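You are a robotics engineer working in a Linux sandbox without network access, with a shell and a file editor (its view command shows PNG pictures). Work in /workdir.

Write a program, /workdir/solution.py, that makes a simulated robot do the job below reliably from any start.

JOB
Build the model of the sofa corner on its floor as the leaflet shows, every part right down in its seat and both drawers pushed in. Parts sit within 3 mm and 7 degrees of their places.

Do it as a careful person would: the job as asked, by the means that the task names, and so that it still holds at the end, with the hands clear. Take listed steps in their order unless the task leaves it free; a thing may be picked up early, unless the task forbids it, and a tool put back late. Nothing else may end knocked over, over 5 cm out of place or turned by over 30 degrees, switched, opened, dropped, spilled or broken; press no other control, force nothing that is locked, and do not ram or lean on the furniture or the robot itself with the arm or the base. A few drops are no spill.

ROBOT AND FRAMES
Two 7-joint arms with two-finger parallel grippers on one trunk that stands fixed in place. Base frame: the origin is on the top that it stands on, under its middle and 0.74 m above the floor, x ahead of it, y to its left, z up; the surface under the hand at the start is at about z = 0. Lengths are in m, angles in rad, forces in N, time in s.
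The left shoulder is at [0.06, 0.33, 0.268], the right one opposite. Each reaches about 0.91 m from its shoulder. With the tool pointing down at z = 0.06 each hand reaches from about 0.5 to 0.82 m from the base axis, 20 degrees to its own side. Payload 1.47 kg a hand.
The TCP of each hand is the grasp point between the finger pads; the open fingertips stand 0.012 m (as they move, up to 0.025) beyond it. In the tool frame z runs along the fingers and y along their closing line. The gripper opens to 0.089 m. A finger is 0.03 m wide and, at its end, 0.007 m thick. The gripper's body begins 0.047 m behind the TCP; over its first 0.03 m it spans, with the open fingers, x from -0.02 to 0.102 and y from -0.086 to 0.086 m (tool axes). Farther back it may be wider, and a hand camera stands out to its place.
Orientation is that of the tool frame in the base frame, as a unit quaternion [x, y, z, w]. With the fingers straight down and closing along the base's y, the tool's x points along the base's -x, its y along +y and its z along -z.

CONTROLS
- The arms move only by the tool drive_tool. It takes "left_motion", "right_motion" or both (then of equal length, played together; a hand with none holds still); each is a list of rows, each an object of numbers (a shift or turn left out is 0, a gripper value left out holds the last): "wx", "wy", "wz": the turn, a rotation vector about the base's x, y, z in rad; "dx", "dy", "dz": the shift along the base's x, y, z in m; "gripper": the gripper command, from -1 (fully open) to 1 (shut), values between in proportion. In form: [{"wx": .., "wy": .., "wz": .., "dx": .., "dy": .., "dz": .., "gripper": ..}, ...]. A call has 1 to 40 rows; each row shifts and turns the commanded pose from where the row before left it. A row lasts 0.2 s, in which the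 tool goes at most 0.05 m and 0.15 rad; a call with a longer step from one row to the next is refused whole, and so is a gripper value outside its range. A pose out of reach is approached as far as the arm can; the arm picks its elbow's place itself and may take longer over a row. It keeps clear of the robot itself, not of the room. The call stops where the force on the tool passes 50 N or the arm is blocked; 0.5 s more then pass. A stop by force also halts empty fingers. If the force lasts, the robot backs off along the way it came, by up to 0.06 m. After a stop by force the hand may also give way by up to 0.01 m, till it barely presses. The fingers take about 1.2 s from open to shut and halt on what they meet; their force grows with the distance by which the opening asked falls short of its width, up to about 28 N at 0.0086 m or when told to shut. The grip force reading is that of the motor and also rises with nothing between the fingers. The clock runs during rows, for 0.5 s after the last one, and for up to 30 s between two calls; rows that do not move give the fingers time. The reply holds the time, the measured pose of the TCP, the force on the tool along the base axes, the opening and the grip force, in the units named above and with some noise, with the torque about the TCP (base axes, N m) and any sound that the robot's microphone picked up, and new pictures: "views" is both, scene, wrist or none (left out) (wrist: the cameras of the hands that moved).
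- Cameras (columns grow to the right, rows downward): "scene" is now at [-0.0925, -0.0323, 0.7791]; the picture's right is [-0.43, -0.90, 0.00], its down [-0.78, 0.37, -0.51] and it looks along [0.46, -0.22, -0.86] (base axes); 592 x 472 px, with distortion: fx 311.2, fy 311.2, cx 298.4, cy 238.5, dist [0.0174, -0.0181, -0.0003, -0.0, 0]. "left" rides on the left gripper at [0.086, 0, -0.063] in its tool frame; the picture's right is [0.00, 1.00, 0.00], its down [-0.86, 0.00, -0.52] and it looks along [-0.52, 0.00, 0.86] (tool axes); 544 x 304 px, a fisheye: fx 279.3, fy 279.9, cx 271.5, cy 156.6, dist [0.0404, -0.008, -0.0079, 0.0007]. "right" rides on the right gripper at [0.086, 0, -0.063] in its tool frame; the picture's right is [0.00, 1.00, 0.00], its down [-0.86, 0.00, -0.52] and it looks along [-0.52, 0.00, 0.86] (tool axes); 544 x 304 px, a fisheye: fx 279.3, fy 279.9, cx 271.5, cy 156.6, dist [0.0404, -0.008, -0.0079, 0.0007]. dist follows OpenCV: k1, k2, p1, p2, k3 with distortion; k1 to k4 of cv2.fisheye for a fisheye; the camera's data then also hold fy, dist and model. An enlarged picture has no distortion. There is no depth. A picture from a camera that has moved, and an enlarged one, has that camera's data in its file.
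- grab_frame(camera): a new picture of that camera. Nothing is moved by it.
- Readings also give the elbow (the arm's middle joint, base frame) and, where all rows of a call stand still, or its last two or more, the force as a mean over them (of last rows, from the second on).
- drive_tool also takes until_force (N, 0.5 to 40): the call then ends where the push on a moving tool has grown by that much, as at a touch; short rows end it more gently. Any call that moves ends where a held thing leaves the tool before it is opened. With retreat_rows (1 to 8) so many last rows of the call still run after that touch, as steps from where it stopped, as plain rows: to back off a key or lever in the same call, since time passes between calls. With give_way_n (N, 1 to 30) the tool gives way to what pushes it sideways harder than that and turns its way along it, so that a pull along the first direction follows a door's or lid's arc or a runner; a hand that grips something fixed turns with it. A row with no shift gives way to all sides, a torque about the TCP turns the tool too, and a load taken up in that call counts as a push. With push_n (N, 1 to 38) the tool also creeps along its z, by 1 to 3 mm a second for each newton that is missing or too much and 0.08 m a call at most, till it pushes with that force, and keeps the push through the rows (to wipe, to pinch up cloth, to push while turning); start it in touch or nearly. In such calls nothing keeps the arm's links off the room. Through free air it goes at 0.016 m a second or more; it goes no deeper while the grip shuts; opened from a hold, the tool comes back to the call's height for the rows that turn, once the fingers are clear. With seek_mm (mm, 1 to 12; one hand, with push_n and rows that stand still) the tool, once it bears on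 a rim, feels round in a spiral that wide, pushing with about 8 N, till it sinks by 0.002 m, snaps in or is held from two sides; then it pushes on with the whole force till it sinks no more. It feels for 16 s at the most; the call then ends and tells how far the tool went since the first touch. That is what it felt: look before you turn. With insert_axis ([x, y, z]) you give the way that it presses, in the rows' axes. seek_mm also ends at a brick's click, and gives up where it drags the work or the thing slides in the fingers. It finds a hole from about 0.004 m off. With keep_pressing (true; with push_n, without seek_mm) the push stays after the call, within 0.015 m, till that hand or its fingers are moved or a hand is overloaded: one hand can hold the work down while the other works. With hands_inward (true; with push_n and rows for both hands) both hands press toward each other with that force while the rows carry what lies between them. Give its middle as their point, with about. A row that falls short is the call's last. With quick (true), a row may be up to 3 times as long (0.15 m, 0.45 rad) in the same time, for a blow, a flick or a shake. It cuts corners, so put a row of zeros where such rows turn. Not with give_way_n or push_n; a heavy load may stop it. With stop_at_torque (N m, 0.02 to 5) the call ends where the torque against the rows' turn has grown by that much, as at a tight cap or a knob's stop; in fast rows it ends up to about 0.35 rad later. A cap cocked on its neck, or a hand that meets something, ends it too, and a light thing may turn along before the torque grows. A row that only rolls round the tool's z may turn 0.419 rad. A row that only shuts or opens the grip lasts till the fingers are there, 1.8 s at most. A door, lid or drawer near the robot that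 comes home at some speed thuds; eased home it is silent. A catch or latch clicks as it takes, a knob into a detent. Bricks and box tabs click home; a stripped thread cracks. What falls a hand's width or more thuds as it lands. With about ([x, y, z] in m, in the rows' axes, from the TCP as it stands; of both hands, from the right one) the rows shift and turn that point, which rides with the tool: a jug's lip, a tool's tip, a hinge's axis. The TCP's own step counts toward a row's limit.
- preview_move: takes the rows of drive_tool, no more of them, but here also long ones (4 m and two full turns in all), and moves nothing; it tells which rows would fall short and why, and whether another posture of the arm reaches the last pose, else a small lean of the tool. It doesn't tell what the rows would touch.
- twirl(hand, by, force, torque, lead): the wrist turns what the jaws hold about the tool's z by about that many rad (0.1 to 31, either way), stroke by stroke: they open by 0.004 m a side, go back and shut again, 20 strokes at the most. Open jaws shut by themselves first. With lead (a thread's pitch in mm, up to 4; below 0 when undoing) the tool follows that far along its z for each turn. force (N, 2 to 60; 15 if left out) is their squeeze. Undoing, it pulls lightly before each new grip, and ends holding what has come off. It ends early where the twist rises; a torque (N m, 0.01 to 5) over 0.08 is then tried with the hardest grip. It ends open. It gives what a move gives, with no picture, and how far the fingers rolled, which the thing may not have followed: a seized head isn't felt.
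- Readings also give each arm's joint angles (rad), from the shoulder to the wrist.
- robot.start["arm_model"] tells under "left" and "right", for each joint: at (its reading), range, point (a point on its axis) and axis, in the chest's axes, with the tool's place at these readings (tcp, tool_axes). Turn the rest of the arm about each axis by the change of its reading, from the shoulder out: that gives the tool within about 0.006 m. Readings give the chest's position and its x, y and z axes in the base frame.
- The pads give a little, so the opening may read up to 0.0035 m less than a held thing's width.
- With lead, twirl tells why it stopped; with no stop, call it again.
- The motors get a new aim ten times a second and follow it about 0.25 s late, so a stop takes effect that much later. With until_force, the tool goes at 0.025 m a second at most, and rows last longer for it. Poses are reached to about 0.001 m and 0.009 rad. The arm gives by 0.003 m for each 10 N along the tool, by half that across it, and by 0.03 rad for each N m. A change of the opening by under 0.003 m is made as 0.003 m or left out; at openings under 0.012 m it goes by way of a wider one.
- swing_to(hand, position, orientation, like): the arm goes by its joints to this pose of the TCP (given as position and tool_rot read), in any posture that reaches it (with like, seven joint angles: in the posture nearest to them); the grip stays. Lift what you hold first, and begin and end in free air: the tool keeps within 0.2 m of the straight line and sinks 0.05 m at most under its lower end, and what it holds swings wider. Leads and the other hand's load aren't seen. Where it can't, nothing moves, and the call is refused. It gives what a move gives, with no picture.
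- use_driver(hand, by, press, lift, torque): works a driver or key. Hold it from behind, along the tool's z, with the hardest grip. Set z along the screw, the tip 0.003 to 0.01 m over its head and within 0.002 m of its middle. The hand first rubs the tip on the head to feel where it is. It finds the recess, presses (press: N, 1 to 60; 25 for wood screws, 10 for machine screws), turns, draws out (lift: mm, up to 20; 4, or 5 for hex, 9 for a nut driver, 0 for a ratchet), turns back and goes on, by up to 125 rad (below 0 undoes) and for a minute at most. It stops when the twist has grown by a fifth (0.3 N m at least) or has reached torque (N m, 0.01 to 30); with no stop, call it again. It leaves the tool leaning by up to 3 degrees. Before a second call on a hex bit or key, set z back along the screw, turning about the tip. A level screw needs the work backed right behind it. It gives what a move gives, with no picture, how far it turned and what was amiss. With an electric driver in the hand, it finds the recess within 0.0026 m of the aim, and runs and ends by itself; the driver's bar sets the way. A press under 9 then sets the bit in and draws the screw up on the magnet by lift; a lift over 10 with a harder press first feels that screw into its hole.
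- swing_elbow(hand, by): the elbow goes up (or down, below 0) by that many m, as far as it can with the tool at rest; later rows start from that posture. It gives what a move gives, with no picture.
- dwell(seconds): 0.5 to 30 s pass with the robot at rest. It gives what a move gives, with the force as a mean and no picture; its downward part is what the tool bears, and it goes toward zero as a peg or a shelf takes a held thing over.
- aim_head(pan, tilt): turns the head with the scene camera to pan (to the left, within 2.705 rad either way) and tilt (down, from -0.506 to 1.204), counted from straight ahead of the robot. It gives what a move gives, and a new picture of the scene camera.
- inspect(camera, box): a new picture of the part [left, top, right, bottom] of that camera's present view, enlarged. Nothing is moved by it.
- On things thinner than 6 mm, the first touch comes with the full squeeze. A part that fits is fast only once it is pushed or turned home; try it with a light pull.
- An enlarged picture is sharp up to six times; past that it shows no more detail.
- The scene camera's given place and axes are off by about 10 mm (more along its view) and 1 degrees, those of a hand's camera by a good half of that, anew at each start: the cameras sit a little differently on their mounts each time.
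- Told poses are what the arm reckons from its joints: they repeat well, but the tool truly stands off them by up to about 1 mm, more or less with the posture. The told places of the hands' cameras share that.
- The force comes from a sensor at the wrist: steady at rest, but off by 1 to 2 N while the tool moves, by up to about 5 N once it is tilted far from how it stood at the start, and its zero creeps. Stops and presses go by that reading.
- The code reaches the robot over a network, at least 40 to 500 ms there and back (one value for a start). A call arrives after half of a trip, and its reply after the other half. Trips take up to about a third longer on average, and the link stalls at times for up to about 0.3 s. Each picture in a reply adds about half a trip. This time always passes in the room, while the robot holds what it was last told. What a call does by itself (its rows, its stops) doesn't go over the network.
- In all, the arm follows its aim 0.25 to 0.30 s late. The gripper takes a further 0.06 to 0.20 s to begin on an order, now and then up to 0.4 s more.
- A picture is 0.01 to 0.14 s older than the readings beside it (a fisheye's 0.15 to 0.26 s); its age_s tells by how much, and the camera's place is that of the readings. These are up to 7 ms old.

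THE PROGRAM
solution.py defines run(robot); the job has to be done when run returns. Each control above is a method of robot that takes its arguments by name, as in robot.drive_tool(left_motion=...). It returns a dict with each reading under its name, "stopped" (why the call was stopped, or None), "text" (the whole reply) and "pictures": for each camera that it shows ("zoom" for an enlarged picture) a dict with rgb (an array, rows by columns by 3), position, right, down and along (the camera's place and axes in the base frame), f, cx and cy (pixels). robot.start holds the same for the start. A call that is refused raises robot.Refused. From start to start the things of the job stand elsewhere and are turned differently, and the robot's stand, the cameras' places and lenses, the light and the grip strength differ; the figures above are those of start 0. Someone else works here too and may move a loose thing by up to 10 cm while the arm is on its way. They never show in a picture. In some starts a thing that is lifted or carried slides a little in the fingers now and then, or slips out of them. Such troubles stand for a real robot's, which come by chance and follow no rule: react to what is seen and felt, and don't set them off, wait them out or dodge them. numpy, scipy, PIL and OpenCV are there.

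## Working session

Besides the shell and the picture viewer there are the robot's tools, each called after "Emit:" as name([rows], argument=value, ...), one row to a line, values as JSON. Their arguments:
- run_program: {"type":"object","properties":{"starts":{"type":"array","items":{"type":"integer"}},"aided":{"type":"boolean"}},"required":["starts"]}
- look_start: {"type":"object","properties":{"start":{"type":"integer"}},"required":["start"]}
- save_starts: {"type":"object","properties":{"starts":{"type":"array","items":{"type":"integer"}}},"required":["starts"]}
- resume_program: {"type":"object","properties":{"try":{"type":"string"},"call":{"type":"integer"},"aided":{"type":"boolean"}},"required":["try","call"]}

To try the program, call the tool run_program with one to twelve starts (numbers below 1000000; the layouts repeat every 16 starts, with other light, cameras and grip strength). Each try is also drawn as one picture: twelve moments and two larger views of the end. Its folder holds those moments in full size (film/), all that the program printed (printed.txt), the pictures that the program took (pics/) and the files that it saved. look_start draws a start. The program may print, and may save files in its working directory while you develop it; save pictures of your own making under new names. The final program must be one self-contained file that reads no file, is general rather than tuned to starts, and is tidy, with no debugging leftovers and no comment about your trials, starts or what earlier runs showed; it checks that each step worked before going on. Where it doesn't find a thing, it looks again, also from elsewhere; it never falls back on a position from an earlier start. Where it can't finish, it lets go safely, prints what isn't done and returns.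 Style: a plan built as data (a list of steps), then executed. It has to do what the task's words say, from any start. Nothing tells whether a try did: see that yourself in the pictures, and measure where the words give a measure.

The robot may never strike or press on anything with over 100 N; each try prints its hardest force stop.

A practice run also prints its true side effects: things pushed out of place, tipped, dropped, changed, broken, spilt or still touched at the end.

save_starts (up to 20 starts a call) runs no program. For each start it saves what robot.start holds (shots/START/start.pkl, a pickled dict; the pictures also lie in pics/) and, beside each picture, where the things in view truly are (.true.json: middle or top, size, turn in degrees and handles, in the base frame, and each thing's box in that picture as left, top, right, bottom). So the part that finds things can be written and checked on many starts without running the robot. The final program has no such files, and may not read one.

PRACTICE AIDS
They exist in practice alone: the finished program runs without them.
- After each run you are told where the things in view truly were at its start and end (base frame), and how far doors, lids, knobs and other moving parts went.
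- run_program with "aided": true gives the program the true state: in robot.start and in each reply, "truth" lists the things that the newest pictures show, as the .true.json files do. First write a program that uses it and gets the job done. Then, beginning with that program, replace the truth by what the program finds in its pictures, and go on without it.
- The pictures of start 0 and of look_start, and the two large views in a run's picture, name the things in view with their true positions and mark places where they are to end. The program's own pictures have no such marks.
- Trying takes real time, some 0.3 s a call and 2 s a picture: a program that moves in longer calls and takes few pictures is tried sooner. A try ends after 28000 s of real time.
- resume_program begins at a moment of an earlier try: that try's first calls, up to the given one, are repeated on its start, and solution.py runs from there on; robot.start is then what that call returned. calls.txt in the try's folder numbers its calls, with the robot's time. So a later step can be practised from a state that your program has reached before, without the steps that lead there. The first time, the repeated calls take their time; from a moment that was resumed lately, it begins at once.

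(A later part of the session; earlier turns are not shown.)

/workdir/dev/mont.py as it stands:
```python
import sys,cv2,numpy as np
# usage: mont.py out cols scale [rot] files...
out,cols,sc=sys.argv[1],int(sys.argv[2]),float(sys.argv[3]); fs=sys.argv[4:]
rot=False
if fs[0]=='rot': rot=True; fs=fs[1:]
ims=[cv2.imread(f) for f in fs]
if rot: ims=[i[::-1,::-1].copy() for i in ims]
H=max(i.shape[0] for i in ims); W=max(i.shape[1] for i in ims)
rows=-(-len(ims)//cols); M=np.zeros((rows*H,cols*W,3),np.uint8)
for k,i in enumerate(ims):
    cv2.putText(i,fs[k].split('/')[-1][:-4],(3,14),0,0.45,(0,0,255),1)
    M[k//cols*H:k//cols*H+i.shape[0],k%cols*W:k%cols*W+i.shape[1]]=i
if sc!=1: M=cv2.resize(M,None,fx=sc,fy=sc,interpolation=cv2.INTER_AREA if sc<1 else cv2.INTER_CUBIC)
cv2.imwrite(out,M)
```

View /workdir/pics/m.png

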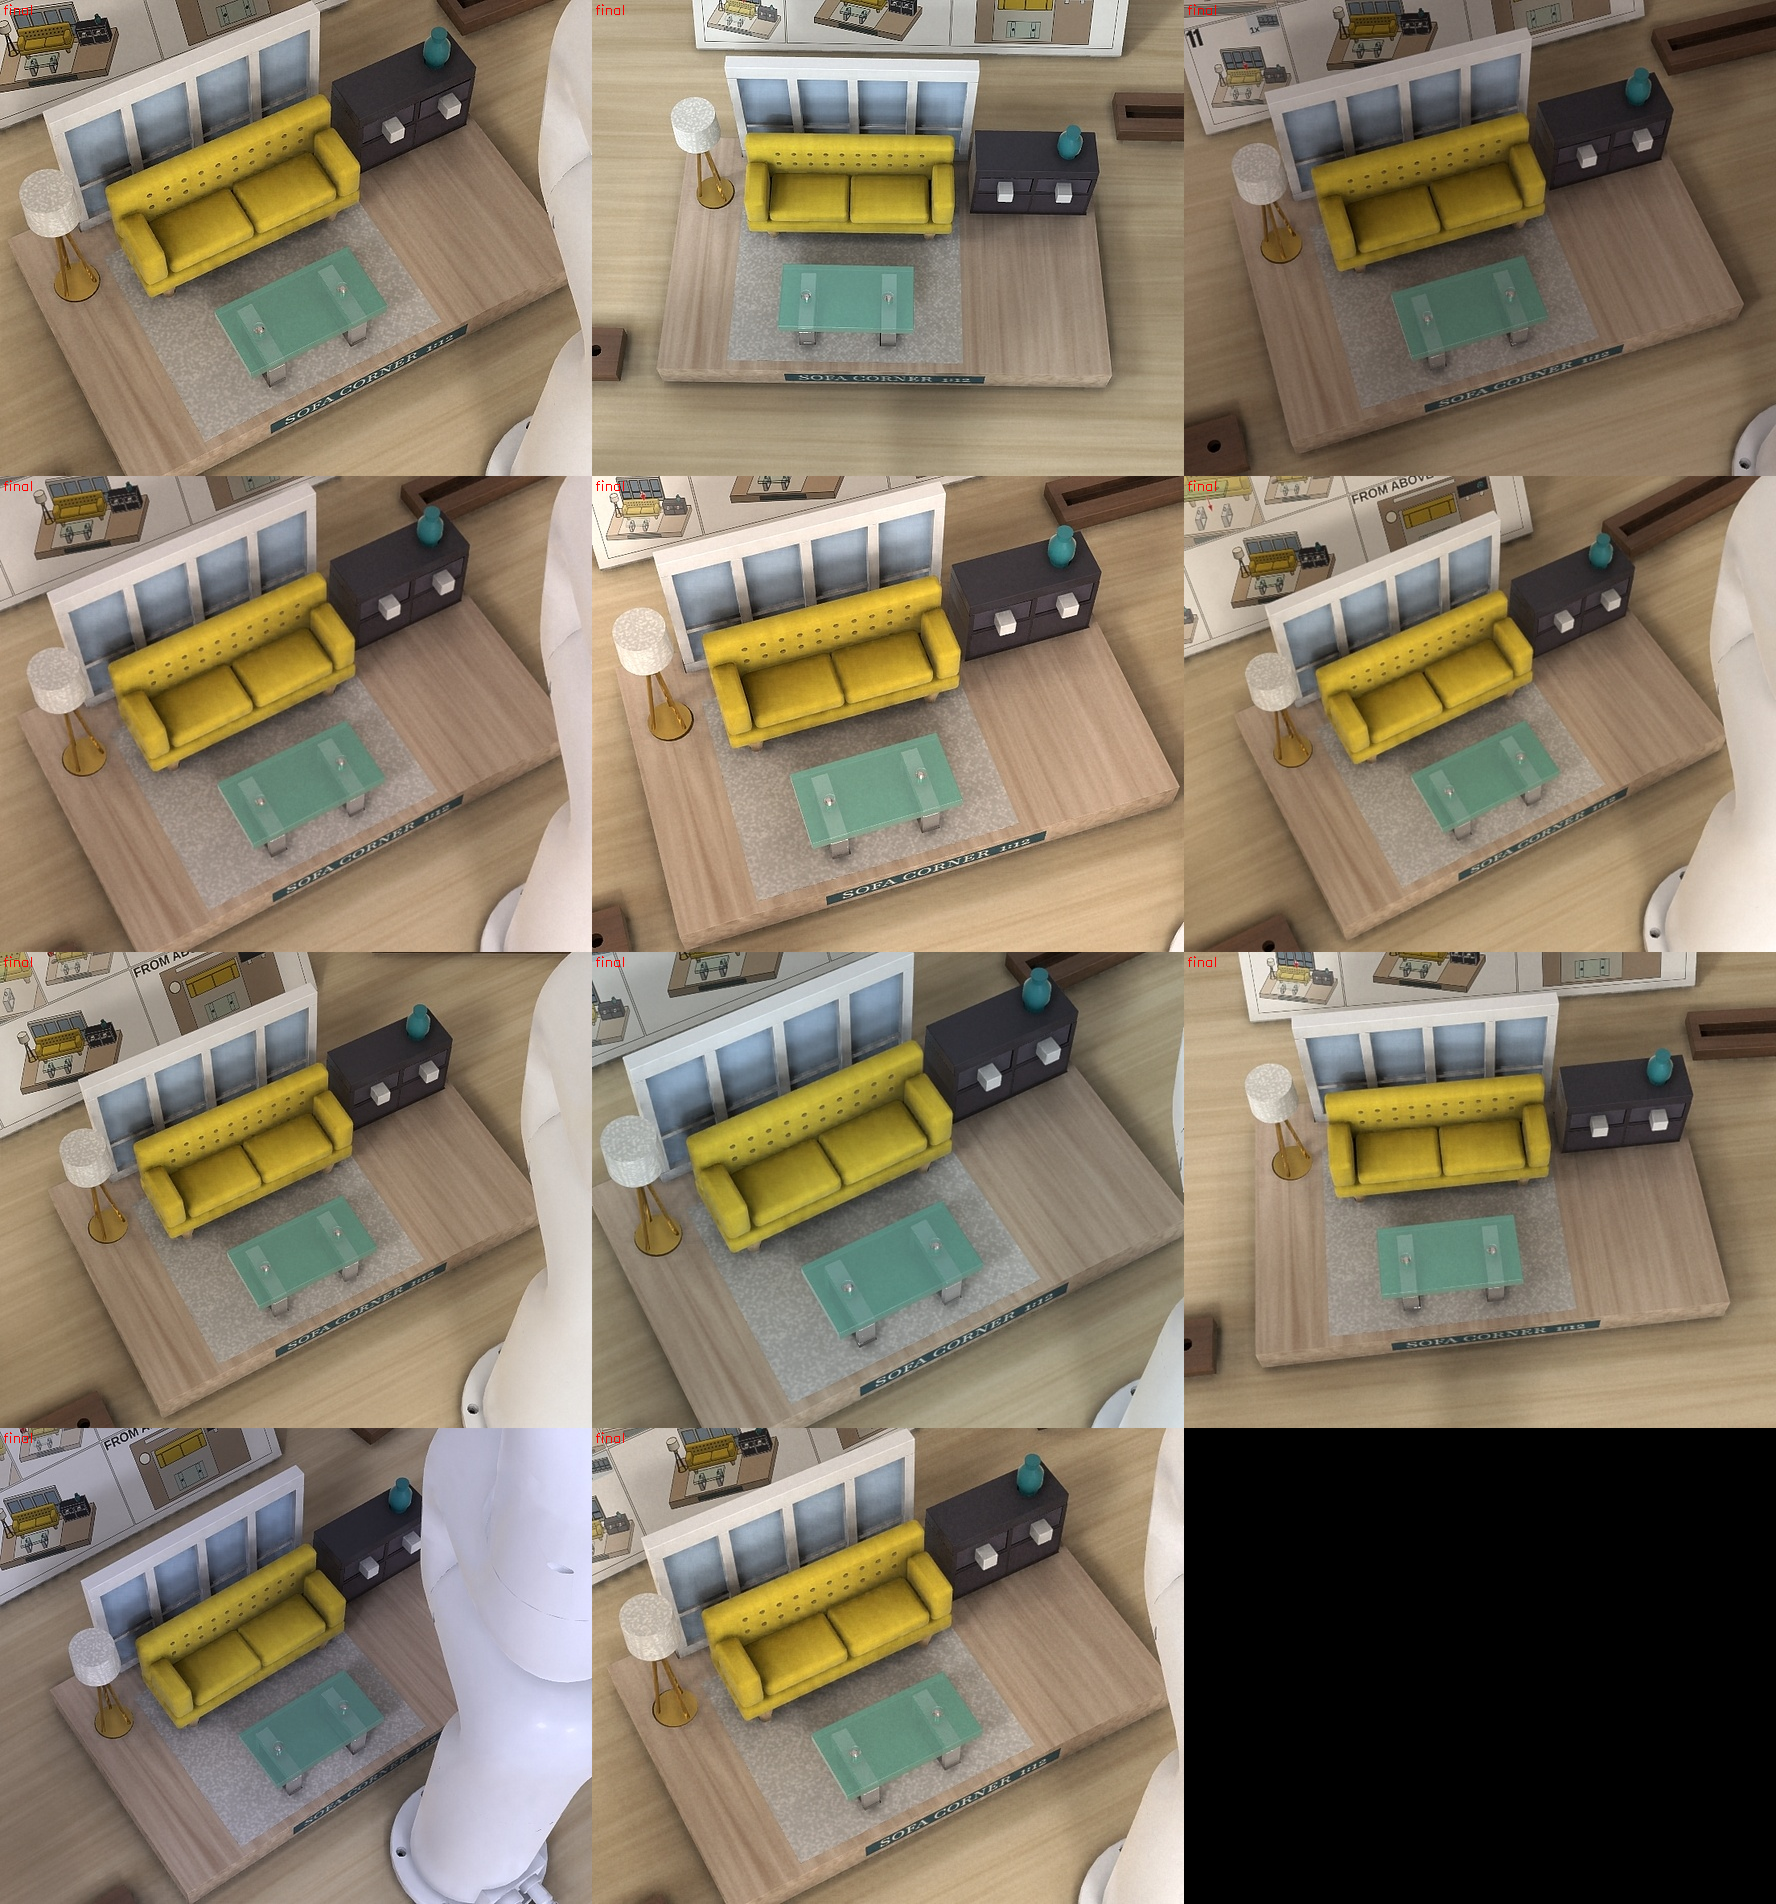

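```bash
cd /workdir; grep -n "^IN_PLACE" -A2 src/*.py; grep -n "def in_place" -A16 src/i_grasp.py; echo; grep -B3 -A3 "^after" runs/045_start48/log.txt | tail -12 | cut -c1-150; echo 53; grep -B14 -A14 "base doesn't look" runs/045_start53/log.txt | grep -v "^review" | cut -c1-150; echo 49; grep -A52 "back slipped" runs/045_start49/log.txt | grep -v "^review"| cut -c1-150
```

```text
src/i_grasp.py:12:IN_PLACE, IN_LINE = 3 * MM, 4 * DEG
src/i_grasp.py-13-PITCHES = 15, 5         # degrees between the holds that are tried, at first and in a tight place
src/i_grasp.py-14-EVERY = slice(None)
140:def in_place(thing, target):
141-    """The pose of the seat if the thing stands in it, else None."""
142-    poses = target.pose @ spins(target.turns)
143-    pose = poses[np.argmax(np.einsum("nij,ij->n", poses[:, :3, :3], thing.pose[:3, :3]))]
144-    off = step_between(pose, thing.pose)
145-    turn = off[3:5] if target.turns == ROUND else off[3:]
146-    return pose if norm(off[:3]) < IN_PLACE and norm(turn) < IN_LINE else None
147-
148-
149-@dataclass
150-class Carry:
151-    arm: Arm
152-    thing: Thing
153-    width: float
154-    spin: np.ndarray        # how a round thing is taken to be turned where it stands
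155-    hold: np.ndarray        # the tool in the thing's frame
156-    opening: float

after [-0.01  0.12  0.18 -1.47  1.58  0.03] 0.88 0.95
review window 0.34/0.34 0.86/0.60 0.43/0.63 0.32/0.41 0.99/0.59 0.99/0.41 [-0.2   3.25  4.83]
review base 0.99/0.35 0.00/0.00 1.00/0.31 0.99/0.43 0.99/0.29 0.98/0.28 [ 0.2   0.37 -1.29]
review back 0.97/0.69 0.95/0.59 0.70/0.86 0.96/0.59 0.64/0.73 0.84/0.82 [ 0.35  1.12 -0.61]
--
floor [-0.37 -0.28  0.07 -0.02 -0.06  0.22] [0.16 0.18 0.56] 0.94 0.08
insert False short -0.90 off [ 0.68  0.39 -0.9   0.22 -0.19 -1.9 ] [-0.6  0.2  1.5]
floor [-0.31 -0.43  0.04 -0.06 -0.06 -0.08] [0.24 0.3  0.45] 0.86 0.24
after [-0.61  0.11 -0.03 -1.22  0.38 -1.11] 1.00 0.95
review base 0.99/0.35 0.00/0.00 1.00/0.31 0.99/0.43 0.99/0.29 0.99/0.28 [ 0.07  0.54 -1.12]
review back 0.96/0.69 0.99/0.59 0.71/0.86 0.96/0.58 0.55/0.73 0.80/0.82 [ 0.2   1.19 -0.55]
review sideboard 0.73/0.17 0.99/0.03 0.92/0.45 0.54/0.75 0.98/0.49 0.92/0.53 [-0.68 -0.41 -0.81]
53
insert True short 0.14 off [ 0.54  0.48  0.14  1.76  1.89 -2.43] [-0.4 -0.6  0.8]
floor [-0.08 -0.09 -0.56  0.66  1.18 -0.76] [0.12 0.11 0.19] 0.94 0.44
after [-0.89  0.87  0.45 -0.62 10.63 -5.26] 0.99 1.00
== sofa back t 562.40 1017
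seat R back from [375.  62.  25.] w15 t-0/-0 m9/9 h[0, 0, 29] so20 to [ 311.24 -270.46   68.  ] [0. 0. 1.]
look back [ 0.5   0.91 -0.  ] -0.12 0.99 1.00
grip 14.90 14.70 [ 0.   -0.01 -0.01 -0.   -0.12  3.06] 0.02 0.99 0.59
held back [ 0.05 -0.06 -0.06 -0.03  0.47  0.31] 0.93
floor [-0.89 -0.02  0.03 -0.08 -0.66  1.46] [0.14 0.11 0.25] 0.96 0.41
carrier [-1.07 -0.16  0.01 -0.   -0.01 -1.21] [0.14 0.6  0.4 ] 0.64 0.19
insert True short 13.58 off [ 1.28  0.44 13.58  3.17  2.71 -5.62] [-0.7 -0.3  0.8]
held back [ 0.03 -0.03 -0.05 -0.01  0.21 -0.09] 0.92
floor [-0.68 -0.42 -0.14 -0.04 -0.59  1.1 ] [0.14 0.11 0.26] 0.96 0.41
carrier [-1.2   0.07 -0.    0.   -0.03 -0.05] [0.18 0.83 0.4 ] 0.50 0.15
TROUBLE the base doesn't look as it did
== sofa back t 590.40 1034
held back [-0.    0.05  0.02  0.03 -0.92  0.03] 0.99
set down [-0.31  0.22  0.63 -3.61 -2.07  0.68]
== sofa back t 667.30 1072
seat R back from [376.  62.  25.] w15 t-0/-0 m9/9 h[0, 0, 29] so20 to [ 311.24 -270.46   68.  ] [0. 0. 1.]
look back [-0.02  0.2   0.  ] 0.23 0.99 1.00
grip 14.90 14.70 [ 0.   -0.02 -0.01 -0.   -0.03  2.11] 0.01 0.99 0.58
49
TROUBLE the back slipped out of the fingers
== sofa back t 438.60 712
preview right hand would fall short: row 1 (row 1: the arm is stretched; short by 0.035 m and 0.0 rad; no clear posture reaches the last pose from her
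found back [318.49 272.59   7.35] [ 0.  1. -0.] 158.85 ([0.9, 0.87, 0.9], 0.98)
== sofa back t 479.50 778
doubt back 0.80 0.03 True
set down L back from [319. 273.   7.] w50 t-30/60 m9/9 h[-18, 4, 25] so14 to [370.   65.   83.9] [-1.  0.  0.]
look back [ 0.2  -0.07  0.  ] 0.07 0.96 1.00
grip 50.00 50.00 [-0.44 -0.05 -0.08  0.24 -2.69 -0.41] -0.01 0.99 0.92
held back [ 0.02 -0.02  0.01  0.26 -1.33 -1.23] 0.99
set down [ 0.19 -0.52  0.38 -1.15 -0.46  3.2 ]
== sofa back t 565.90 851
seat L back from [370.  90.  84.] w15 t-60/30 m9/9 h[-41, 0, 33] so20 to [ 361.18 -219.67   68.  ] [0. 0. 1.]
faint lamp stand [ 238. -767.   56.] [0.24]
faint lampshade [  31. -573.   13.] [0.07]
faint trestle [ 173. -516.   25.] [0.13]
faint trestle [ 148. -383.   25.] [0.23]
look back [-0.11 -0.14  0.  ] 1.88 1.00 0.55
grip 15.20 14.70 [-0.   -0.21  0.01  2.27  0.19  0.44] -0.02 0.98 0.63
held back [ 0.    0.08 -0.05  0.08  1.65  1.57] 1.00
floor [ 0.36 -0.56 -0.02 -0.34  0.43  0.48] [0.18 0.11 0.29] 0.98 0.38
carrier [ 0.39  0.55 -0.07  0.02  0.01  1.45] [0.27 0.27 0.35] 0.99 0.21
insert True short 7.81 off [ 0.52  0.45  7.81 -4.71  2.23 -1.16] [-0.4  0.6  0.1]
held back [ 0.01  0.07 -0.04  0.07  1.74 -0.29] 1.00
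floor [ 0.59 -0.66 -0.06 -0.33  0.33  0.19] [0.18 0.12 0.29] 0.97 0.39
carrier [ 0.51  0.69 -0.07  0.01 -0.01  0.74] [0.27 0.28 0.36] 0.99 0.21
insert True short 8.10 off [ 0.16 -0.58  8.1  -3.61 -0.57  0.84] [-0.3  1.  -0.1]
held back [ 0.01  0.05 -0.05  0.07  1.91 -0.5 ] 1.00
floor [ 0.42 -0.63 -0.02 -0.31  0.36  0.34] [0.17 0.12 0.28] 0.99 0.39
carrier [ 0.69  1.03 -0.07  0.02 -0.03 -1.01] [0.26 0.27 0.35] 0.99 0.21
insert True short 8.41 off [ 0.26 -1.01  8.41 -2.43  1.77  0.86] [-0.1  0.6  0.2]
held back [ 0.01  0.03 -0.05  0.05  1.74 -0.14] 1.00
floor [ 0.58 -0.65  0.11 -0.42  0.35  0.33] [0.18 0.12 0.29] 0.95 0.39
carrier [ 0.88  0.96 -0.06  0.02 -0.06 -2.29] [0.26 0.27 0.34] 0.99 0.21
insert True short 8.22 off [-0.26  1.58  8.22 -2.78 -2.49  3.36] [-0.3  0.5  0.3]
held back [ 0.    0.02 -0.06  0.05  1.9  -0.07] 1.00
floor [ 0.57 -0.6   0.21 -0.47  0.48  0.01] [0.18 0.12 0.28] 0.98 0.39
carrier [ 0.97  1.02 -0.08  0.02 -0.06 -2.75] [0.26 0.28 0.35] 0.99 0.21
insert True short 8.60 off [-1.03  0.42  8.6  -3.06  3.19 -1.67] [-0.4  0.8  0.3]
held back [ 0.01  0.03 -0.05  0.05  1.8  -0.01] 0.98
floor [ 0.61 -0.69  0.04 -0.38  0.4   0.34] [0.18 0.12 0.28] 0.97 0.39
carrier [ 0.96  0.76 -0.05  0.02 -0.07 -3.83] [0.26 0.27 0.35] 0.99 0.21
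insert True short 8.19 off [ 1.26 -0.63  8.19 -5.15 -2.59 -0.86] [-0.5  0.9  0.2]
held back [ 0.01  0.01 -0.06  0.05  1.89 -0.1 ] 0.98
floor [ 0.44 -0.66  0.03 -0.35  0.4   0.12] [0.18 0.12 0.28] 0.95 0.39
carrier [ 0.98  0.89 -0.06  0.01 -0.06 -2.32] [0.27 0.29 0.36] 0.99 0.21
TROUBLE the back doesn't go into its seat
== sofa back t 618.60 890
held back [  -0.1    -0.11    8.43   -0.22 -153.1     0.38] 0.54 [ 2.94 -0.03] 0.61 [   8.43 -153.1 ] 0.99
set down [ -0.37  -0.57  -1.6  -11.22   0.54  -5.07]
TROUBLE the back may have toppled
== sofa back t 632.00 897
found back [368.9   92.72  83.64] [ 1.  0. -0.] 91.37 ([0.73, 0.85, 0.73], 0.9)
```

```bash
cd /workdir; for s in 48 50 53; do awk '/== window/{f=1} f' runs/045_start$s/log.txt | grep -v "^review [a-v]" | cut -c1-150; echo; done; ls runs/045_start48 | grep "window\|review" | grep jpg | tr '\n' ' '
```

```text
== window t 1051.50 1079
seat R window from [ 450. -586.   76.] w12 t-0/-0 m9/9 h[0, 0, 121] so22 to [ 405.81 -220.18   20.  ] [0. 0. 1.]
look window [-0.21 -1.93  0.  ] -0.02 1.00 0.95
grip 12.00 12.00 [-0.   -0.01  0.03  0.   -0.23  0.7 ] 0.12 1.00 0.43
held window [-0.   -0.02  0.06  0.02 -1.34 -0.13] 0.99
floor [-0.03 -0.27  0.06  0.02  0.04  0.36] [0.17 0.12 0.45] 0.92 0.15
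insert True short 8.73 off [ 0.47 -0.85  8.73 -2.01 -2.83  2.27] [-0.2 -0.3 -0.5]
held window [-0.   -0.05  0.07  0.   -1.52 -0.81] 0.99
floor [-0.08 -0.5  -0.02  0.04 -0.    0.49] [0.19 0.12 0.45] 0.92 0.14
insert True short 5.24 off [ 0.96  0.45  5.24 -0.44  0.01 -1.31] [-0.5  0.2  0.3]
seek [2.46 0.85 4.24 0.97 1.44 2.93] None
held window [ 0.    0.03  5.88  0.02 -0.05 -0.13] 0.68 [ 5.88 -0.05] 0.97
floor [-0.44 -0.55  0.01 -0.01 -0.02  0.67] [0.19 0.13 0.41] 0.92 0.15
insert False short -1.95 off [ 0.58 -1.32 -1.95  1.04  1.34 -5.61] [-0.1 -0.9  0.7]
floor [ 0.01 -0.5  -0.05  0.08 -0.1   0.32] [0.26 0.19 0.44] 0.86 0.31
after [-0.01  0.12  0.18 -1.47  1.58  0.03] 0.88 0.95
review window 0.34/0.34 0.86/0.60 0.43/0.63 0.32/0.41 0.99/0.59 0.99/0.41 [-0.2   3.25  4.83]
== window t 1200.50 1186
at seat window [-0.29  3.44  4.4  49.14 -2.87 -2.66] 0.94 0.70
== window t 1245.50 1202
seat R window from [ 406. -217.   94.] w12 t3/-0 m9/9 h[0, 0, 121] so22 to [ 405.81 -220.18   20.  ] [0. 0. 1.]
look window [0.48 0.45 0.  ] -0.10 1.00 1.00
grip 12.00 12.00 [-0.02  0.05 -0.02  0.04  0.19  2.57] 0.12 1.00 0.43
held window [ 0.   -0.06 -0.06 -0.08  1.57 -0.53] 1.00
floor [-0.37 -0.28  0.07 -0.02 -0.06  0.22] [0.16 0.18 0.56] 0.94 0.08
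insert False short -0.90 off [ 0.68  0.39 -0.9   0.22 -0.19 -1.9 ] [-0.6  0.2  1.5]
floor [-0.31 -0.43  0.04 -0.06 -0.06 -0.08] [0.24 0.3  0.45] 0.86 0.24
after [-0.61  0.11 -0.03 -1.22  0.38 -1.11] 1.00 0.95
review window 0.84/0.36 0.98/0.58 0.87/0.63 0.83/0.40 0.99/0.47 1.00/0.38 [-0.13  0.54 -0.36]
floor pose [ 339.81 -220.16    0.  ] -90.02

== window t 1706.40 1766
seat R window from [ 458. -562.   76.] w12 t-0/-0 m9/9 h[0, 0, 121] so22 to [ 406.07 -220.     20.  ] [0. 0. 1.]
look window [-0.28 -1.41  0.  ] -0.02 1.00 0.91
grip 12.00 12.00 [-0.    0.01  0.04  0.02 -0.28 -0.34] 0.32 1.00 0.48
held window [-0.   -0.02  0.07  0.01 -1.47  0.38] 1.00
floor [-0.4  -0.28 -0.09  0.06 -0.08  0.12] [0.17 0.18 0.53] 0.94 0.09
insert True short 9.36 off [ 0.91 -0.67  9.36  2.47  0.04  3.31] [ 0.  -1.5  0.7]
held window [-0.   -0.05  0.06 -0.01 -1.16 -1.26] 1.00
floor [-0.55 -0.11 -0.13  0.04 -0.1   0.4 ] [0.19 0.19 0.54] 0.94 0.08
insert True short 5.25 off [-0.32  0.45  5.25 -2.02 -5.66 -4.17] [ 0.9 -1.4  0.9]
seek [ 2.68  0.65  4.15 -0.6   1.44  1.46] None
held window [ 0.   -0.08  0.01 -0.05 -0.32  3.2 ] 0.68 [ 1.92 -0.38] 0.94 [ -1.61 -67.91] 1.00
floor [-0.44 -0.19 -0.18  0.1  -0.2   0.39] [0.2  0.18 0.49] 0.94 0.09
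insert True short 3.97 off [ 0.75 -1.27  3.97  1.23  0.1  -8.79] [ 0.1 -1.1  1.2]
seek [ 3.35  0.13  2.67 -1.61  5.76 -7.41] None
held window [-0.   -0.08 -0.   -0.06 -0.05 -1.95] 0.83 [ 4.25 -0.22] 0.68 [ -0.39 -21.89] 1.00
floor [-0.5   0.04 -0.14  0.05 -0.15  0.53] [0.19 0.18 0.51] 0.95 0.09
insert True short 2.55 off [ 0.99  0.87  2.55 -1.6  -5.51  0.11] [ 0.  -1.2  1. ]
seek [ 3.29  2.17  1.35  1.23 -2.73 -8.39] None
floor [-0.35  0.09 -0.33  0.26 -0.37  0.38] [0.25 0.19 0.43] 0.81 0.33
after [-0.01 -0.    0.17  0.38  0.85 -1.68] 0.92 0.91
review window 0.29/0.32 0.88/0.60 0.35/0.57 0.27/0.38 0.88/0.25 0.96/0.41 [-0.51  3.05  2.2 ]
== window t 1911.80 1875
at seat window [ -0.06   0.24   0.49   4.03 -15.54   3.52] 0.40 0.73
caught [-0.04  2.17  4.78 56.62  2.5  -3.63] 0.82
== window t 1955.90 1891
seat R window from [ 406. -222.   94.] w12 t3/-0 m9/9 h[0, 0, 121] so22 to [ 406.07 -220.     20.  ] [0. 0. 1.]
look window [0.24 8.03 0.  ] 0.08 1.00 0.91
grip 12.00 12.00 [ 0.01 -0.13  0.01 -0.07 -0.19 -1.56] 0.33 0.99 0.48
held window [ 0.    0.02  0.    0.01 -0.03 -0.19] 1.00
floor [-0.19  0.04 -0.02 -0.01  0.03  0.6 ] [0.16 0.18 0.51] 0.93 0.08
insert False short -0.50 off [ 0.2  -0.34 -0.5  -0.27 -1.39 -1.02] [-0.1 -2.   2.7]
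floor [-0.19  0.01 -0.23  0.18  0.31 -0.01] [0.23 0.29 0.45] 0.83 0.25
after [-0.5   0.15 -0.15 -1.97 -0.35 -2.37] 1.00 0.91
review window 0.89/0.34 0.98/0.58 0.92/0.59 0.84/0.40 0.98/0.16 1.00/0.38 [0.11 0.3  0.28]
floor pose [ 340.07 -219.96    0.  ] -90.04

== window t 1310.10 1508
seat R window from [ 490. -639.   76.] w12 t-0/-0 m9/9 h[0, 0, 121] so22 to [ 356.04 -270.5    20.  ] [0. 0. 1.]
look window [ 0.28 -1.61  0.  ] 0.07 0.99 0.91
grip 12.10 12.00 [-0.    0.09  0.02  0.03 -0.03  0.48] 0.03 0.95 0.50
held window [-0.   -0.02  0.02 -0.02 -0.28  0.21] 0.72 [ 1.42 -0.19] 1.00 [ -1.67 -61.12] 1.00
floor [-0.12  0.08 -0.16  0.04 -0.1   0.71] [0.17 0.18 0.6 ] 0.92 0.09
insert True short 10.30 off [ 1.09 -0.01 10.3  -3.   -4.23  2.26] [ 0.2 -1.9  0.5]
held window [-0.    0.    0.03 -0.   -0.36  1.12] 0.77 [ 1.31 -0.19] 1.00 [ 3.67 32.85] 1.00
floor [-0.2  -0.04 -0.17  0.07 -0.14  0.98] [0.18 0.18 0.63] 0.92 0.10
insert True short 5.18 off [ 0.11 -0.32  5.18  3.05  7.13 -4.78] [ 0.  -0.8  0.9]
seek [ 2.71  1.68  3.38  4.47  5.72 -7.61] None
held window [ 0.   -0.16  0.01 -0.11 -0.32  1.47] 0.72 [ 1.48 -0.31] 0.94 [ -2.01 -67.81] 1.00
floor [-0.21  0.04 -0.24  0.08 -0.19  1.  ] [0.18 0.18 0.6 ] 0.91 0.10
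insert True short 3.24 off [ 1.6  -1.35  3.24 -0.82  3.   -0.62] [-0.3 -1.3  0.8]
seek [ 3.4   0.45  1.54 -6.48  2.99 13.52] None
held window [-0.    0.06 -0.    0.04 -0.14 -0.69] 0.88
floor [-0.23 -0.13 -0.32  0.14 -0.3   1.23] [0.19 0.17 0.47] 0.94 0.10
insert False short 1.53 off [ 0.42  1.    1.53 -1.99 -4.06  4.07] [-0.7 -2.7  6.1]
seek [ 2.02  2.8  -0.37 -2.    4.42 16.81] None
floor [-0.16  0.07 -0.38  0.29 -0.29  0.4 ] [0.25 0.27 0.47] 0.56 0.33
after [ 0.01  0.09  0.17 -1.17  1.72  4.17] 0.85 0.91
review window 0.36/0.30 0.94/0.54 0.44/0.66 0.78/0.42 0.94/0.38 0.37/0.54 [0.02 0.99 3.59]
== window t 1477.00 1621
at seat window [-0.37  0.73  3.43 54.64  1.8   4.56] 0.77 0.75
caught [-0.77  2.33  4.49 78.96  8.54 -8.5 ] 0.67
== window t 1521.30 1652
seat R window from [ 356. -270.   93.] w12 t3/-0 m9/9 h[0, 0, 121] so22 to [ 356.04 -270.5    20.  ] [0. 0. 1.]
look window [-0.05  6.41  0.  ] 0.07 1.00 0.91
grip 12.10 12.00 [-0.03  0.01 -0.02 -0.01  0.11 -1.4 ] 0.03 0.99 0.50
held window [ 0.   -0.03 -0.04 -0.02  0.68  1.58] 1.00
floor [-0.35 -0.07  0.07 -0.04 -0.05  0.25] [0.16 0.19 0.53] 0.93 0.08
insert True short 7.35 off [ 0.52 -0.35  7.35 -2.66 -2.82  0.41] [ 0.1 -1.8 -0.5]
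held window [-0.    0.1  -0.06  0.08  1.17  1.88] 1.00
floor [-0.43 -0.04  0.06 -0.02 -0.06  0.01] [0.16 0.19 0.59] 0.93 0.08
insert True short 7.22 off [ 0.09 -0.33  7.22 -1.48 -2.72 -1.23] [-0.1 -3.3  1.2]
seek [ 0.79 -2.43 -2.68 31.04  4.38  1.57] stopped in row 2 (right hand): it sank and bears again, or is held from two sides; the commanded pose is no
floor [-0.2  -0.37  0.12 -0.13 -0.3  -0.05] [0.23 0.21 0.44] 0.88 0.32
after [-0.46  0.01 -0.19 -0.16 -2.1   2.48] 0.99 0.91
review window 0.78/0.34 0.98/0.58 0.75/0.68 0.91/0.28 1.00/0.33 0.86/0.54 [-0.08 -0.61 -0.63]
floor pose [ 290.04 -270.45    0.  ] -90.05

s087_look_window.jpg s088_grip_window.jpg s089_seat_window.jpg s090_seat_window.jpg s091_seat_window.jpg s092_after_window.jpg s093_review_window.jpg s094_review_window.jpg s095_review_window.jpg s096_review_window.jpg s097_review_window.jpg s098_review_window.jpg s099_againwindow_window.jpg s100_againwindow_window.jpg s101_againwindow_window.jpg s102_look_window.jpg s103_grip_window.jpg s104_seat_window.jpg s105_after_window.jpg s106_review_base.jpg s107_review_base.jpg s108_review_base.jpg s109_review_base.jpg s110_review_base.jpg s111_review_base.jpg 
```

```bash
cd /workdir; for d in runs/03[5-9]_* runs/04*; do [ -f $d/log.txt ] || continue; awk -v d=$(basename $d) '/^== /{f=($2=="window")} f&&/^seat/{printf "\n%s %s %s %s:", d, $2, $9,$10} f&&/^insert/{gsub(/[][]/,""); printf " (%s %s|%s %s r%s %s %s)", $4, "", $6,$7,$9,$10,$11} f&&/^seek/{printf " S"} f&&/^floor \[/{gsub(/[][]/,""); fl=$2" "$3}' $d/log.txt; done | cut -c1-220; echo; cat dev/stat.py | head -30
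```

```text
 (0.39 |0.27 0.36 r-3.2 -2.85 -1.33) (8.20 |0.89 -1.43 r1.45 0.09 -0.29) (5.34 |-0.41 0.81 r-2.03 -4.09 -0.38) (0.33 |-0.19 0.28 r7.19 -3.27 2.89) (0.30 |0.96 -0.04 r-4.07 4.84 -0.46) (9.60 |1.06 0.27 r0.1 -0.52 -0.53) (
040_start31 R w12 t0/0: (0.62 |0.33 0.84 r-5.96 -1.75 -4.32)
040_start32 R w12 t-0/-0: (0.08 |0.26 -0.59 r-0.2 2.69 -0.69)
040_start33 R w12 t0/0: (0.51 |0.74 0.34 r-3.11 1.55 1.74)
040_start34 R w12 t-0/-0: (0.17 |0.47 0.34 r1.04 2.75 0.72)
040_start35 R w12 t0/0: (0.50 |0.33 0.52 r1.97 -1.39 2.12)
040_start36 R w12 t0/0: (0.31 |0.04 0.84 r-3.67 0.07 -0.56)
040_start37 R w12 t-0/-0: (10.55 |1.38 0.23 r4.28 -1.44 1.6) (0.57 |-0.11 -0.31 r-2.16 -0.02 -0.51)
040_start38 R w12 t-0/-0: (0.54 |0.33 0.29 r2.49 -4.22 1.1)
040_start41 R w12 t-0/-0: (0.40 |0.53 -0.18 r1.55 5.67 0.48)
040_start42 R w12 t-0/-0: (0.56 |0.81 0.29 r-2.39 2.91 1.23)
045_start43 R w12 t-0/-0: (0.50 |0.94 0.05 r-0.47 0.01 0.13)
045_start44 R w12 t0/0: (10.25 |0.07 0.37 r2.92 -2.8 1.68) (10.00 |1.2 0.12 r-0.7 -2.81 -0.65) S (9.54 |1.38 0.8 r2.25 4.15 1.65) S
045_start45 R w12 t0/0: (7.37 |-0.11 1.68 r7.11 -5.69 -2.8) (4.87 |-0.29 -1.55 r-8.34 1.43 -3.1) S (3.36 |0.74 1.76 r-2.16 0.18 1.24) S
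045_start46 R w12 t-0/-0: (0.57 |0.7 -0.38 r4.44 1.41 2.66)
045_start47 R w12 t0/0: (0.12 |0.85 0.44 r-3.16 7.02 -0.02)
045_start48 R w12 t-0/-0: (8.73 |0.47 -0.85 r-2.01 -2.83 2.27) (5.24 |0.96 0.45 r-0.44 0.01 -1.31) S (-1.95 |0.58 -1.32 r1.04 1.34 -5.61)
045_start48 R w12 t3/-0: (-0.90 |0.68 0.39 r0.22 -0.19 -1.9)
045_start49 R w12 t0/0: (-0.41 |0.5 0.32 r0.45 -4.26 0.05)
045_start50 R w12 t-0/-0: (9.36 |0.91 -0.67 r2.47 0.04 3.31) (5.25 |-0.32 0.45 r-2.02 -5.66 -4.17) S (3.97 |0.75 -1.27 r1.23 0.1 -8.79) S (2.55 |0.99 0.87 r-1.6 -5.51 0.11) S
045_start50 R w12 t3/-0: (-0.50 |0.2 -0.34 r-0.27 -1.39 -1.02)
045_start51 R w12 t0/0: (0.05 |0.23 -0.05 r-4.74 1.41 1.12)
045_start53 R w12 t-0/-0: (10.30 |1.09 -0.01 r-3. -4.23 2.26) (5.18 |0.11 -0.32 r3.05 7.13 -4.78) S (3.24 |1.6 -1.35 r-0.82 3. -0.62) S (1.53 |0.42 1. r-1.99 -4.06 4.07) S
045_start53 R w12 t3/-0: (7.35 |0.52 -0.35 r-2.66 -2.82 0.41) (7.22 |0.09 -0.33 r-1.48 -2.72 -1.23) S
045_start54 R w12 t-0/-0: (9.96 |0.83 -0.46 r-3.03 -0.04 -1.57) (10.01 |0.06 -0.29 r-1.95 0.03 0.6) S

import sys,glob,re
for run in sys.argv[1:]:
    for d in sorted(glob.glob(f'runs/{run}_start*')):
        try: L=open(d+'/log.txt').read().split('\n')
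        except FileNotFoundError: continue
        step=None; out=[]; ins=0; firsts=0; carry=''
        for l in L:
            if l.startswith('== '): step=l[3:].split(' t ')[0]
            if l.startswith('carry'): carry=l[6:]; ins=0
            if l.startswith('insert'):
                ins+=1; s=float(l.split('short')[1].split()[0]); firsts+=ins==1
                if s>1.5: out.append(f'   {step}: try {ins} short {s:.1f} | {carry}')
            if l.startswith(('TROUBLE','DROP','GAVEUP')): out.append(f'   {step}: {l}')
        print(d,firsts,'insertions'); print('\n'.join(out))
```

```bash
cd /workdir; rm -f pics/m.png; python dev/mont.py pics/m.png 3 1.0 runs/045_start48/s08[89]_*window.jpg runs/045_start48/s09[0-2]_*window.jpg runs/045_start48/s099*.jpg
```

```text
(no output)
```

View /workdir/pics/m.png

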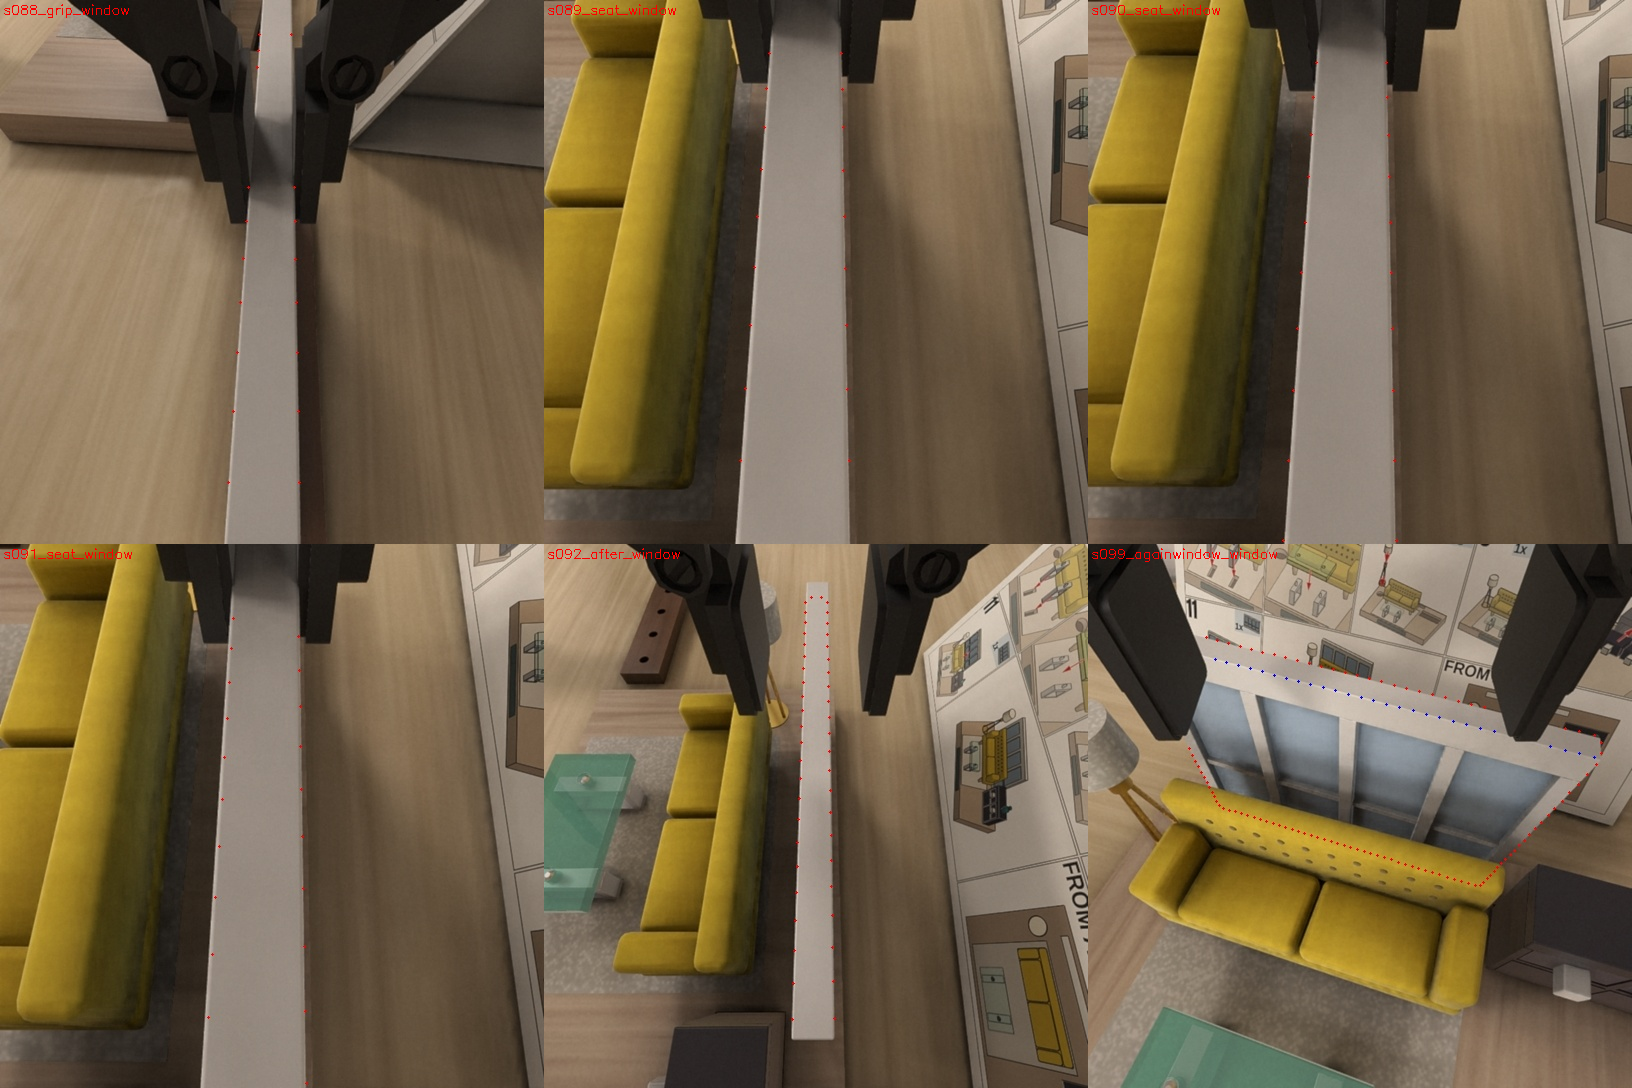

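```bash
cd /workdir; rm -f pics/m.png; python dev/mont.py pics/m.png 4 0.8 runs/045_start{48,50,53,45,46,47,49,51}/s*_look_window.jpg; grep -h "^look window" runs/040_*/log.txt runs/045_*/log.txt | cut -c1-70; sed -n 1,139p src/i_grasp.py
```

```text
look window [-0.2   0.71  0.  ] -0.15 0.99 0.62
look window [ 0.08 -0.78  0.  ] -0.05 0.99 0.95
look window [0.55 1.28 0.  ] -0.16 0.99 0.97
look window [-0.24  0.02  0.  ] -0.10 0.99 1.00
look window [0. 0. 0.] 0.00 0.00 0.00
look window [-0.02  1.12  0.  ] -0.27 0.99 0.92
look window [0.24 1.18 0.  ] -0.22 0.99 0.95
look window [-0.42 -1.89  0.  ] 0.17 0.99 0.95
look window [-0.12 -0.21  0.  ] 0.05 0.98 1.00
look window [0. 0. 0.] 0.00 0.00 0.00
look window [-0.06  0.06  0.  ] 0.16 0.98 0.04
look window [-0.25 -0.86  0.  ] 0.07 0.99 0.95
look window [-0.52 -0.1   0.  ] 0.03 0.95 0.61
look window [0.43 0.23 0.  ] 0.01 0.99 1.00
look window [-0.08 -0.36  0.  ] 0.03 0.96 1.00
look window [0.19 0.25 0.  ] -0.58 0.92 0.19
look window [0.12 0.68 0.  ] 0.46 0.99 0.95
look window [-0.23 -1.46 -0.  ] 0.04 0.99 0.91
look window [-0.01  0.61  0.  ] -0.12 0.99 1.00
look window [-0.21 -1.93  0.  ] -0.02 1.00 0.95
look window [0.48 0.45 0.  ] -0.10 1.00 1.00
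look window [ 0.16 -0.57  0.  ] -0.12 0.99 1.00
look window [-0.28 -1.41  0.  ] -0.02 1.00 0.91
look window [0.24 8.03 0.  ] 0.08 1.00 0.91
look window [0. 0. 0.] 0.00 0.00 0.00
look window [-0.07  1.1  -0.  ] -0.06 0.99 0.92
look window [ 0.28 -1.61  0.  ] 0.07 0.99 0.91
look window [-0.05  6.41  0.  ] 0.07 1.00 0.91
look window [-0.34 -1.6   0.  ] 0.03 0.96 0.91


# ---------------------------------------------------------------------------
# Choosing the hand, the grasp and the way for carrying a part
# ---------------------------------------------------------------------------

PAD_HALF, PAD_LENGTH = 15 * MM, 30 * MM
STEEPEST = 62 * DEG
MARGINS = {9 * MM: 0.0, 5 * MM: 0.15, 2.5 * MM: 0.5}      # how far each finger stands off the part, and the cost
LEAST_ROOM = 1.4 * MM
BERTHS = 21 * MM, 8 * MM    # the room between the hand and the robot's body: what it always allows, and what it may
IN_PLACE, IN_LINE = 3 * MM, 4 * DEG
PITCHES = 15, 5         # degrees between the holds that are tried, at first and in a tight place
EVERY = slice(None)
REGRIP = 4.0            # the cost of one more carry


@dataclass
class Holds:
    """Ways to hold a part: tool frames in its frame, with the width gripped, the cost and a number for each orientation."""
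    frames: np.ndarray
    widths: np.ndarray
    costs: np.ndarray
    groups: np.ndarray


@functools.cache
def holds_of(kind, pitch):
    """The holds on a kind of part, at so many degrees from one another round each closing line."""
    found, group = [], 0
    for rank, (axis, *ranges) in enumerate(kind.grips):
        low, high = np.array(ranges).T * MM
        width, size = high[axis] - low[axis], (high - low) * (np.arange(3) != axis)
        cells = np.clip(size // MM, 1, 40).astype(int)
        face = (np.indices(cells).reshape(3, -1).T + 0.5) / cells * size - size / 2
        area = np.prod(np.delete(size, axis))
        signs = (1,) if kind.turns == ROUND and axis != Z else BOTH
        angles = (0,) if kind.turns == ROUND and axis == Z else np.arange(0, 360, pitch) * DEG
        for sign, angle in itertools.product(signs, angles):
            y = sign * np.eye(3)[axis]
            z = Rotation.from_rotvec(angle * y).apply(np.roll(y, 1))
            turn = np.c_[np.cross(y, z), y, z]
            across, _, along = (face @ turn).T
            spacing = max(4 * MM if area > 100e-6 else 2 * MM, across.max() / 10)
            shift, tip = grid((min(across.max() + 9 * MM, 0.05), spacing), (14 * MM, 2 * MM)).T
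            tip = tip + 18 * MM - np.abs(size @ np.abs(z)) / 2
            touch = (np.abs(across - shift[:, None]) < PAD_HALF) & (np.abs(along - tip[:, None] + PAD_LENGTH / 2) < PAD_LENGTH / 2)
            share = touch.mean(1) * area / min(area, 420e-6)
            middle = touch @ face / np.maximum(touch.sum(1, keepdims=True), 1)
            lever = norm((middle + (low + high) / 2 - kind.shape.middle)[:, :2], axis=1)
            cost = 1.5 * np.clip(1 - share, 0, 1) + lever / 0.04 + 0.4 * np.abs(middle @ turn[:, 0] - shift) / PAD_HALF + 0.4 * rank
            cost += 0.2 * np.abs(tip - middle @ z - 9 * MM) / PAD_LENGTH
            frames = np.tile(frame(turn=turn), (len(tip), 1, 1))
            frames[:, :3, 3] = (low + high) / 2 + np.outer(shift, turn[:, 0]) + np.outer(tip - fingertip(width), z)
            good = touch.mean(1) > min(0.5, 45e-6 / area)
            for gap in (width + 2 * MM, width + 10 * MM):
                good &= clearance(carried(frames, hand_blocks(gap)), kind.blocks, 2 * MM) > 0.4 * MM
            good &= clearance(carried(frames, hand_blocks(width)[6:]), kind.blocks, 6 * MM) > 5 * MM
            found.append((frames[good], np.full(good.sum(), width), cost[good], np.full(good.sum(), group)))
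            group += 1
    return Holds(*map(np.concatenate, zip(*found)))


def spins(turns):
    count = 24 if turns == ROUND else turns
    return np.array([upright(0, 0, 0, 2 * np.pi * k / count) for k in range(count)])


def hand_room(tools, gaps, obstacles, far=8 * MM):
    """The least clearance of the hand at these frames, with the fingers at any of the gaps."""
    batches = np.array_split(tools, 1 + tools.size // 50000)
    return np.min([np.concatenate([clearance(carried(batch, hand_blocks(gap)), obstacles, far) for batch in batches]) for gap in gaps], 0)


def stances(tools, widths, obstacles):
    """The cost of standing at each tool frame (a row for each hold), and the best opening of the fingers there."""
    tilt = np.arccos(np.clip(-tools[..., 2, 2], -1, 1))
    lean = np.abs(tools[..., 2, 1])
    usable = (tilt < STEEPEST) & (lean < 0.55)
    costs, openings = np.full(usable.shape, np.inf), np.zeros(usable.shape)
    for width in np.unique(widths):
        these = usable & (widths == width)[:, None]
        height, shut = hand_room(tools[these], [width], [TABLE]), hand_room(tools[these], [width], obstacles)
        for margin, price in MARGINS.items():
            gap = min(width + 2 * margin, OPEN)
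            room = np.minimum(shut, hand_room(tools[these], [gap], obstacles))
            low = np.minimum(height, hand_room(tools[these], [gap], [TABLE]))
            cost = price + 1.2 * (1 - room / (8 * MM)) ** 2 + 0.6 * np.clip(1 - low / (4 * MM), 0, 1) + (1.2 * tilt + 3 * lean)[these]
            cost[np.minimum(room, low) < LEAST_ROOM] = np.inf
            openings[these] = np.where(cost < costs[these], gap, openings[these])
            costs[these] = np.minimum(cost, costs[these])
    return costs, openings


def outlook(holds, pose, turns, usable, obstacles):
    """The tool frames of the usable holds on a part at this pose, a column for each turn; their costs and openings."""
    tools = pose @ spins(turns) @ holds.frames[usable, None]
    return tools, *stances(tools, holds.widths[usable], obstacles)


@functools.cache
def table_holds(kind, pitch):
    """For each way that a part can rest, the holds in which it can be taken from the bare table."""
    return [np.flatnonzero(np.isfinite(outlook(holds_of(kind, pitch), rest, own_turns(kind), EVERY, [])[1]).any(1)) for rest in kind.rests]


def own_turns(kind):
    """In how many turns a loose part may be taken to stand."""
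    return ROUND if kind.turns == ROUND else 1


def shoving_tools(thing, way):
    """Frames of the shut hand with its tip on a flat thing's top or on the ground behind the thing; and their costs."""
    low, high = thing.corners[:, 2].min(), thing.corners[:, 2].max()
    rear = thing.middle - way * ((thing.middle - thing.corners) @ way).max()
    points = [(*(rear - back * MM * way)[:2], low) for back in (5, 12, 22)]
    points += [(*thing.middle[:2], high)] * bool(high - low < 0.7 * np.median(thing.kind.shape.high - thing.kind.shape.low))
    leans = [(0, 0, 0)] + [(lean * np.cos(a), lean * np.sin(a), 0) for lean in (0.35, 0.65, 0.95) for a in np.arange(0, 360, 45) * DEG]
    turns = np.array([frame(turn=lean) @ pointing_down((0, 0, 0), yaw) for lean in leans for yaw in np.arange(0, 360, 30) * DEG])
    lowest = np.c_[np.clip(-10 * turns[:, 2, :2], -1, 1) * (16 * MM, 7 * MM), np.full(len(turns), fingertip(0))]
    turns[:, :3, 3] = -np.einsum("nij,nj->ni", turns[:, :3, :3], lowest)
    tools = np.concatenate([frame(point) @ turns for point in points])
    costs = np.arccos(np.clip(-tools[:, 2, 2], -1, 1)) + np.repeat([0.5 * (z == low) for _, _, z in points], len(turns))
    clear = hand_room(raised(tools, 3 * MM), [0.0], thing.blocks) > 2 * MM
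    return tools[clear], costs[clear]


@dataclass
class Target:
    """Where a part is to go: its pose, the way of its last straight move, and in how many turns it may stand there."""
    pose: np.ndarray
    turns: int
    entry: np.ndarray


def standing_place(kind, pose):
    return Target(pose, own_turns(kind), -2 * MM * UP)
```

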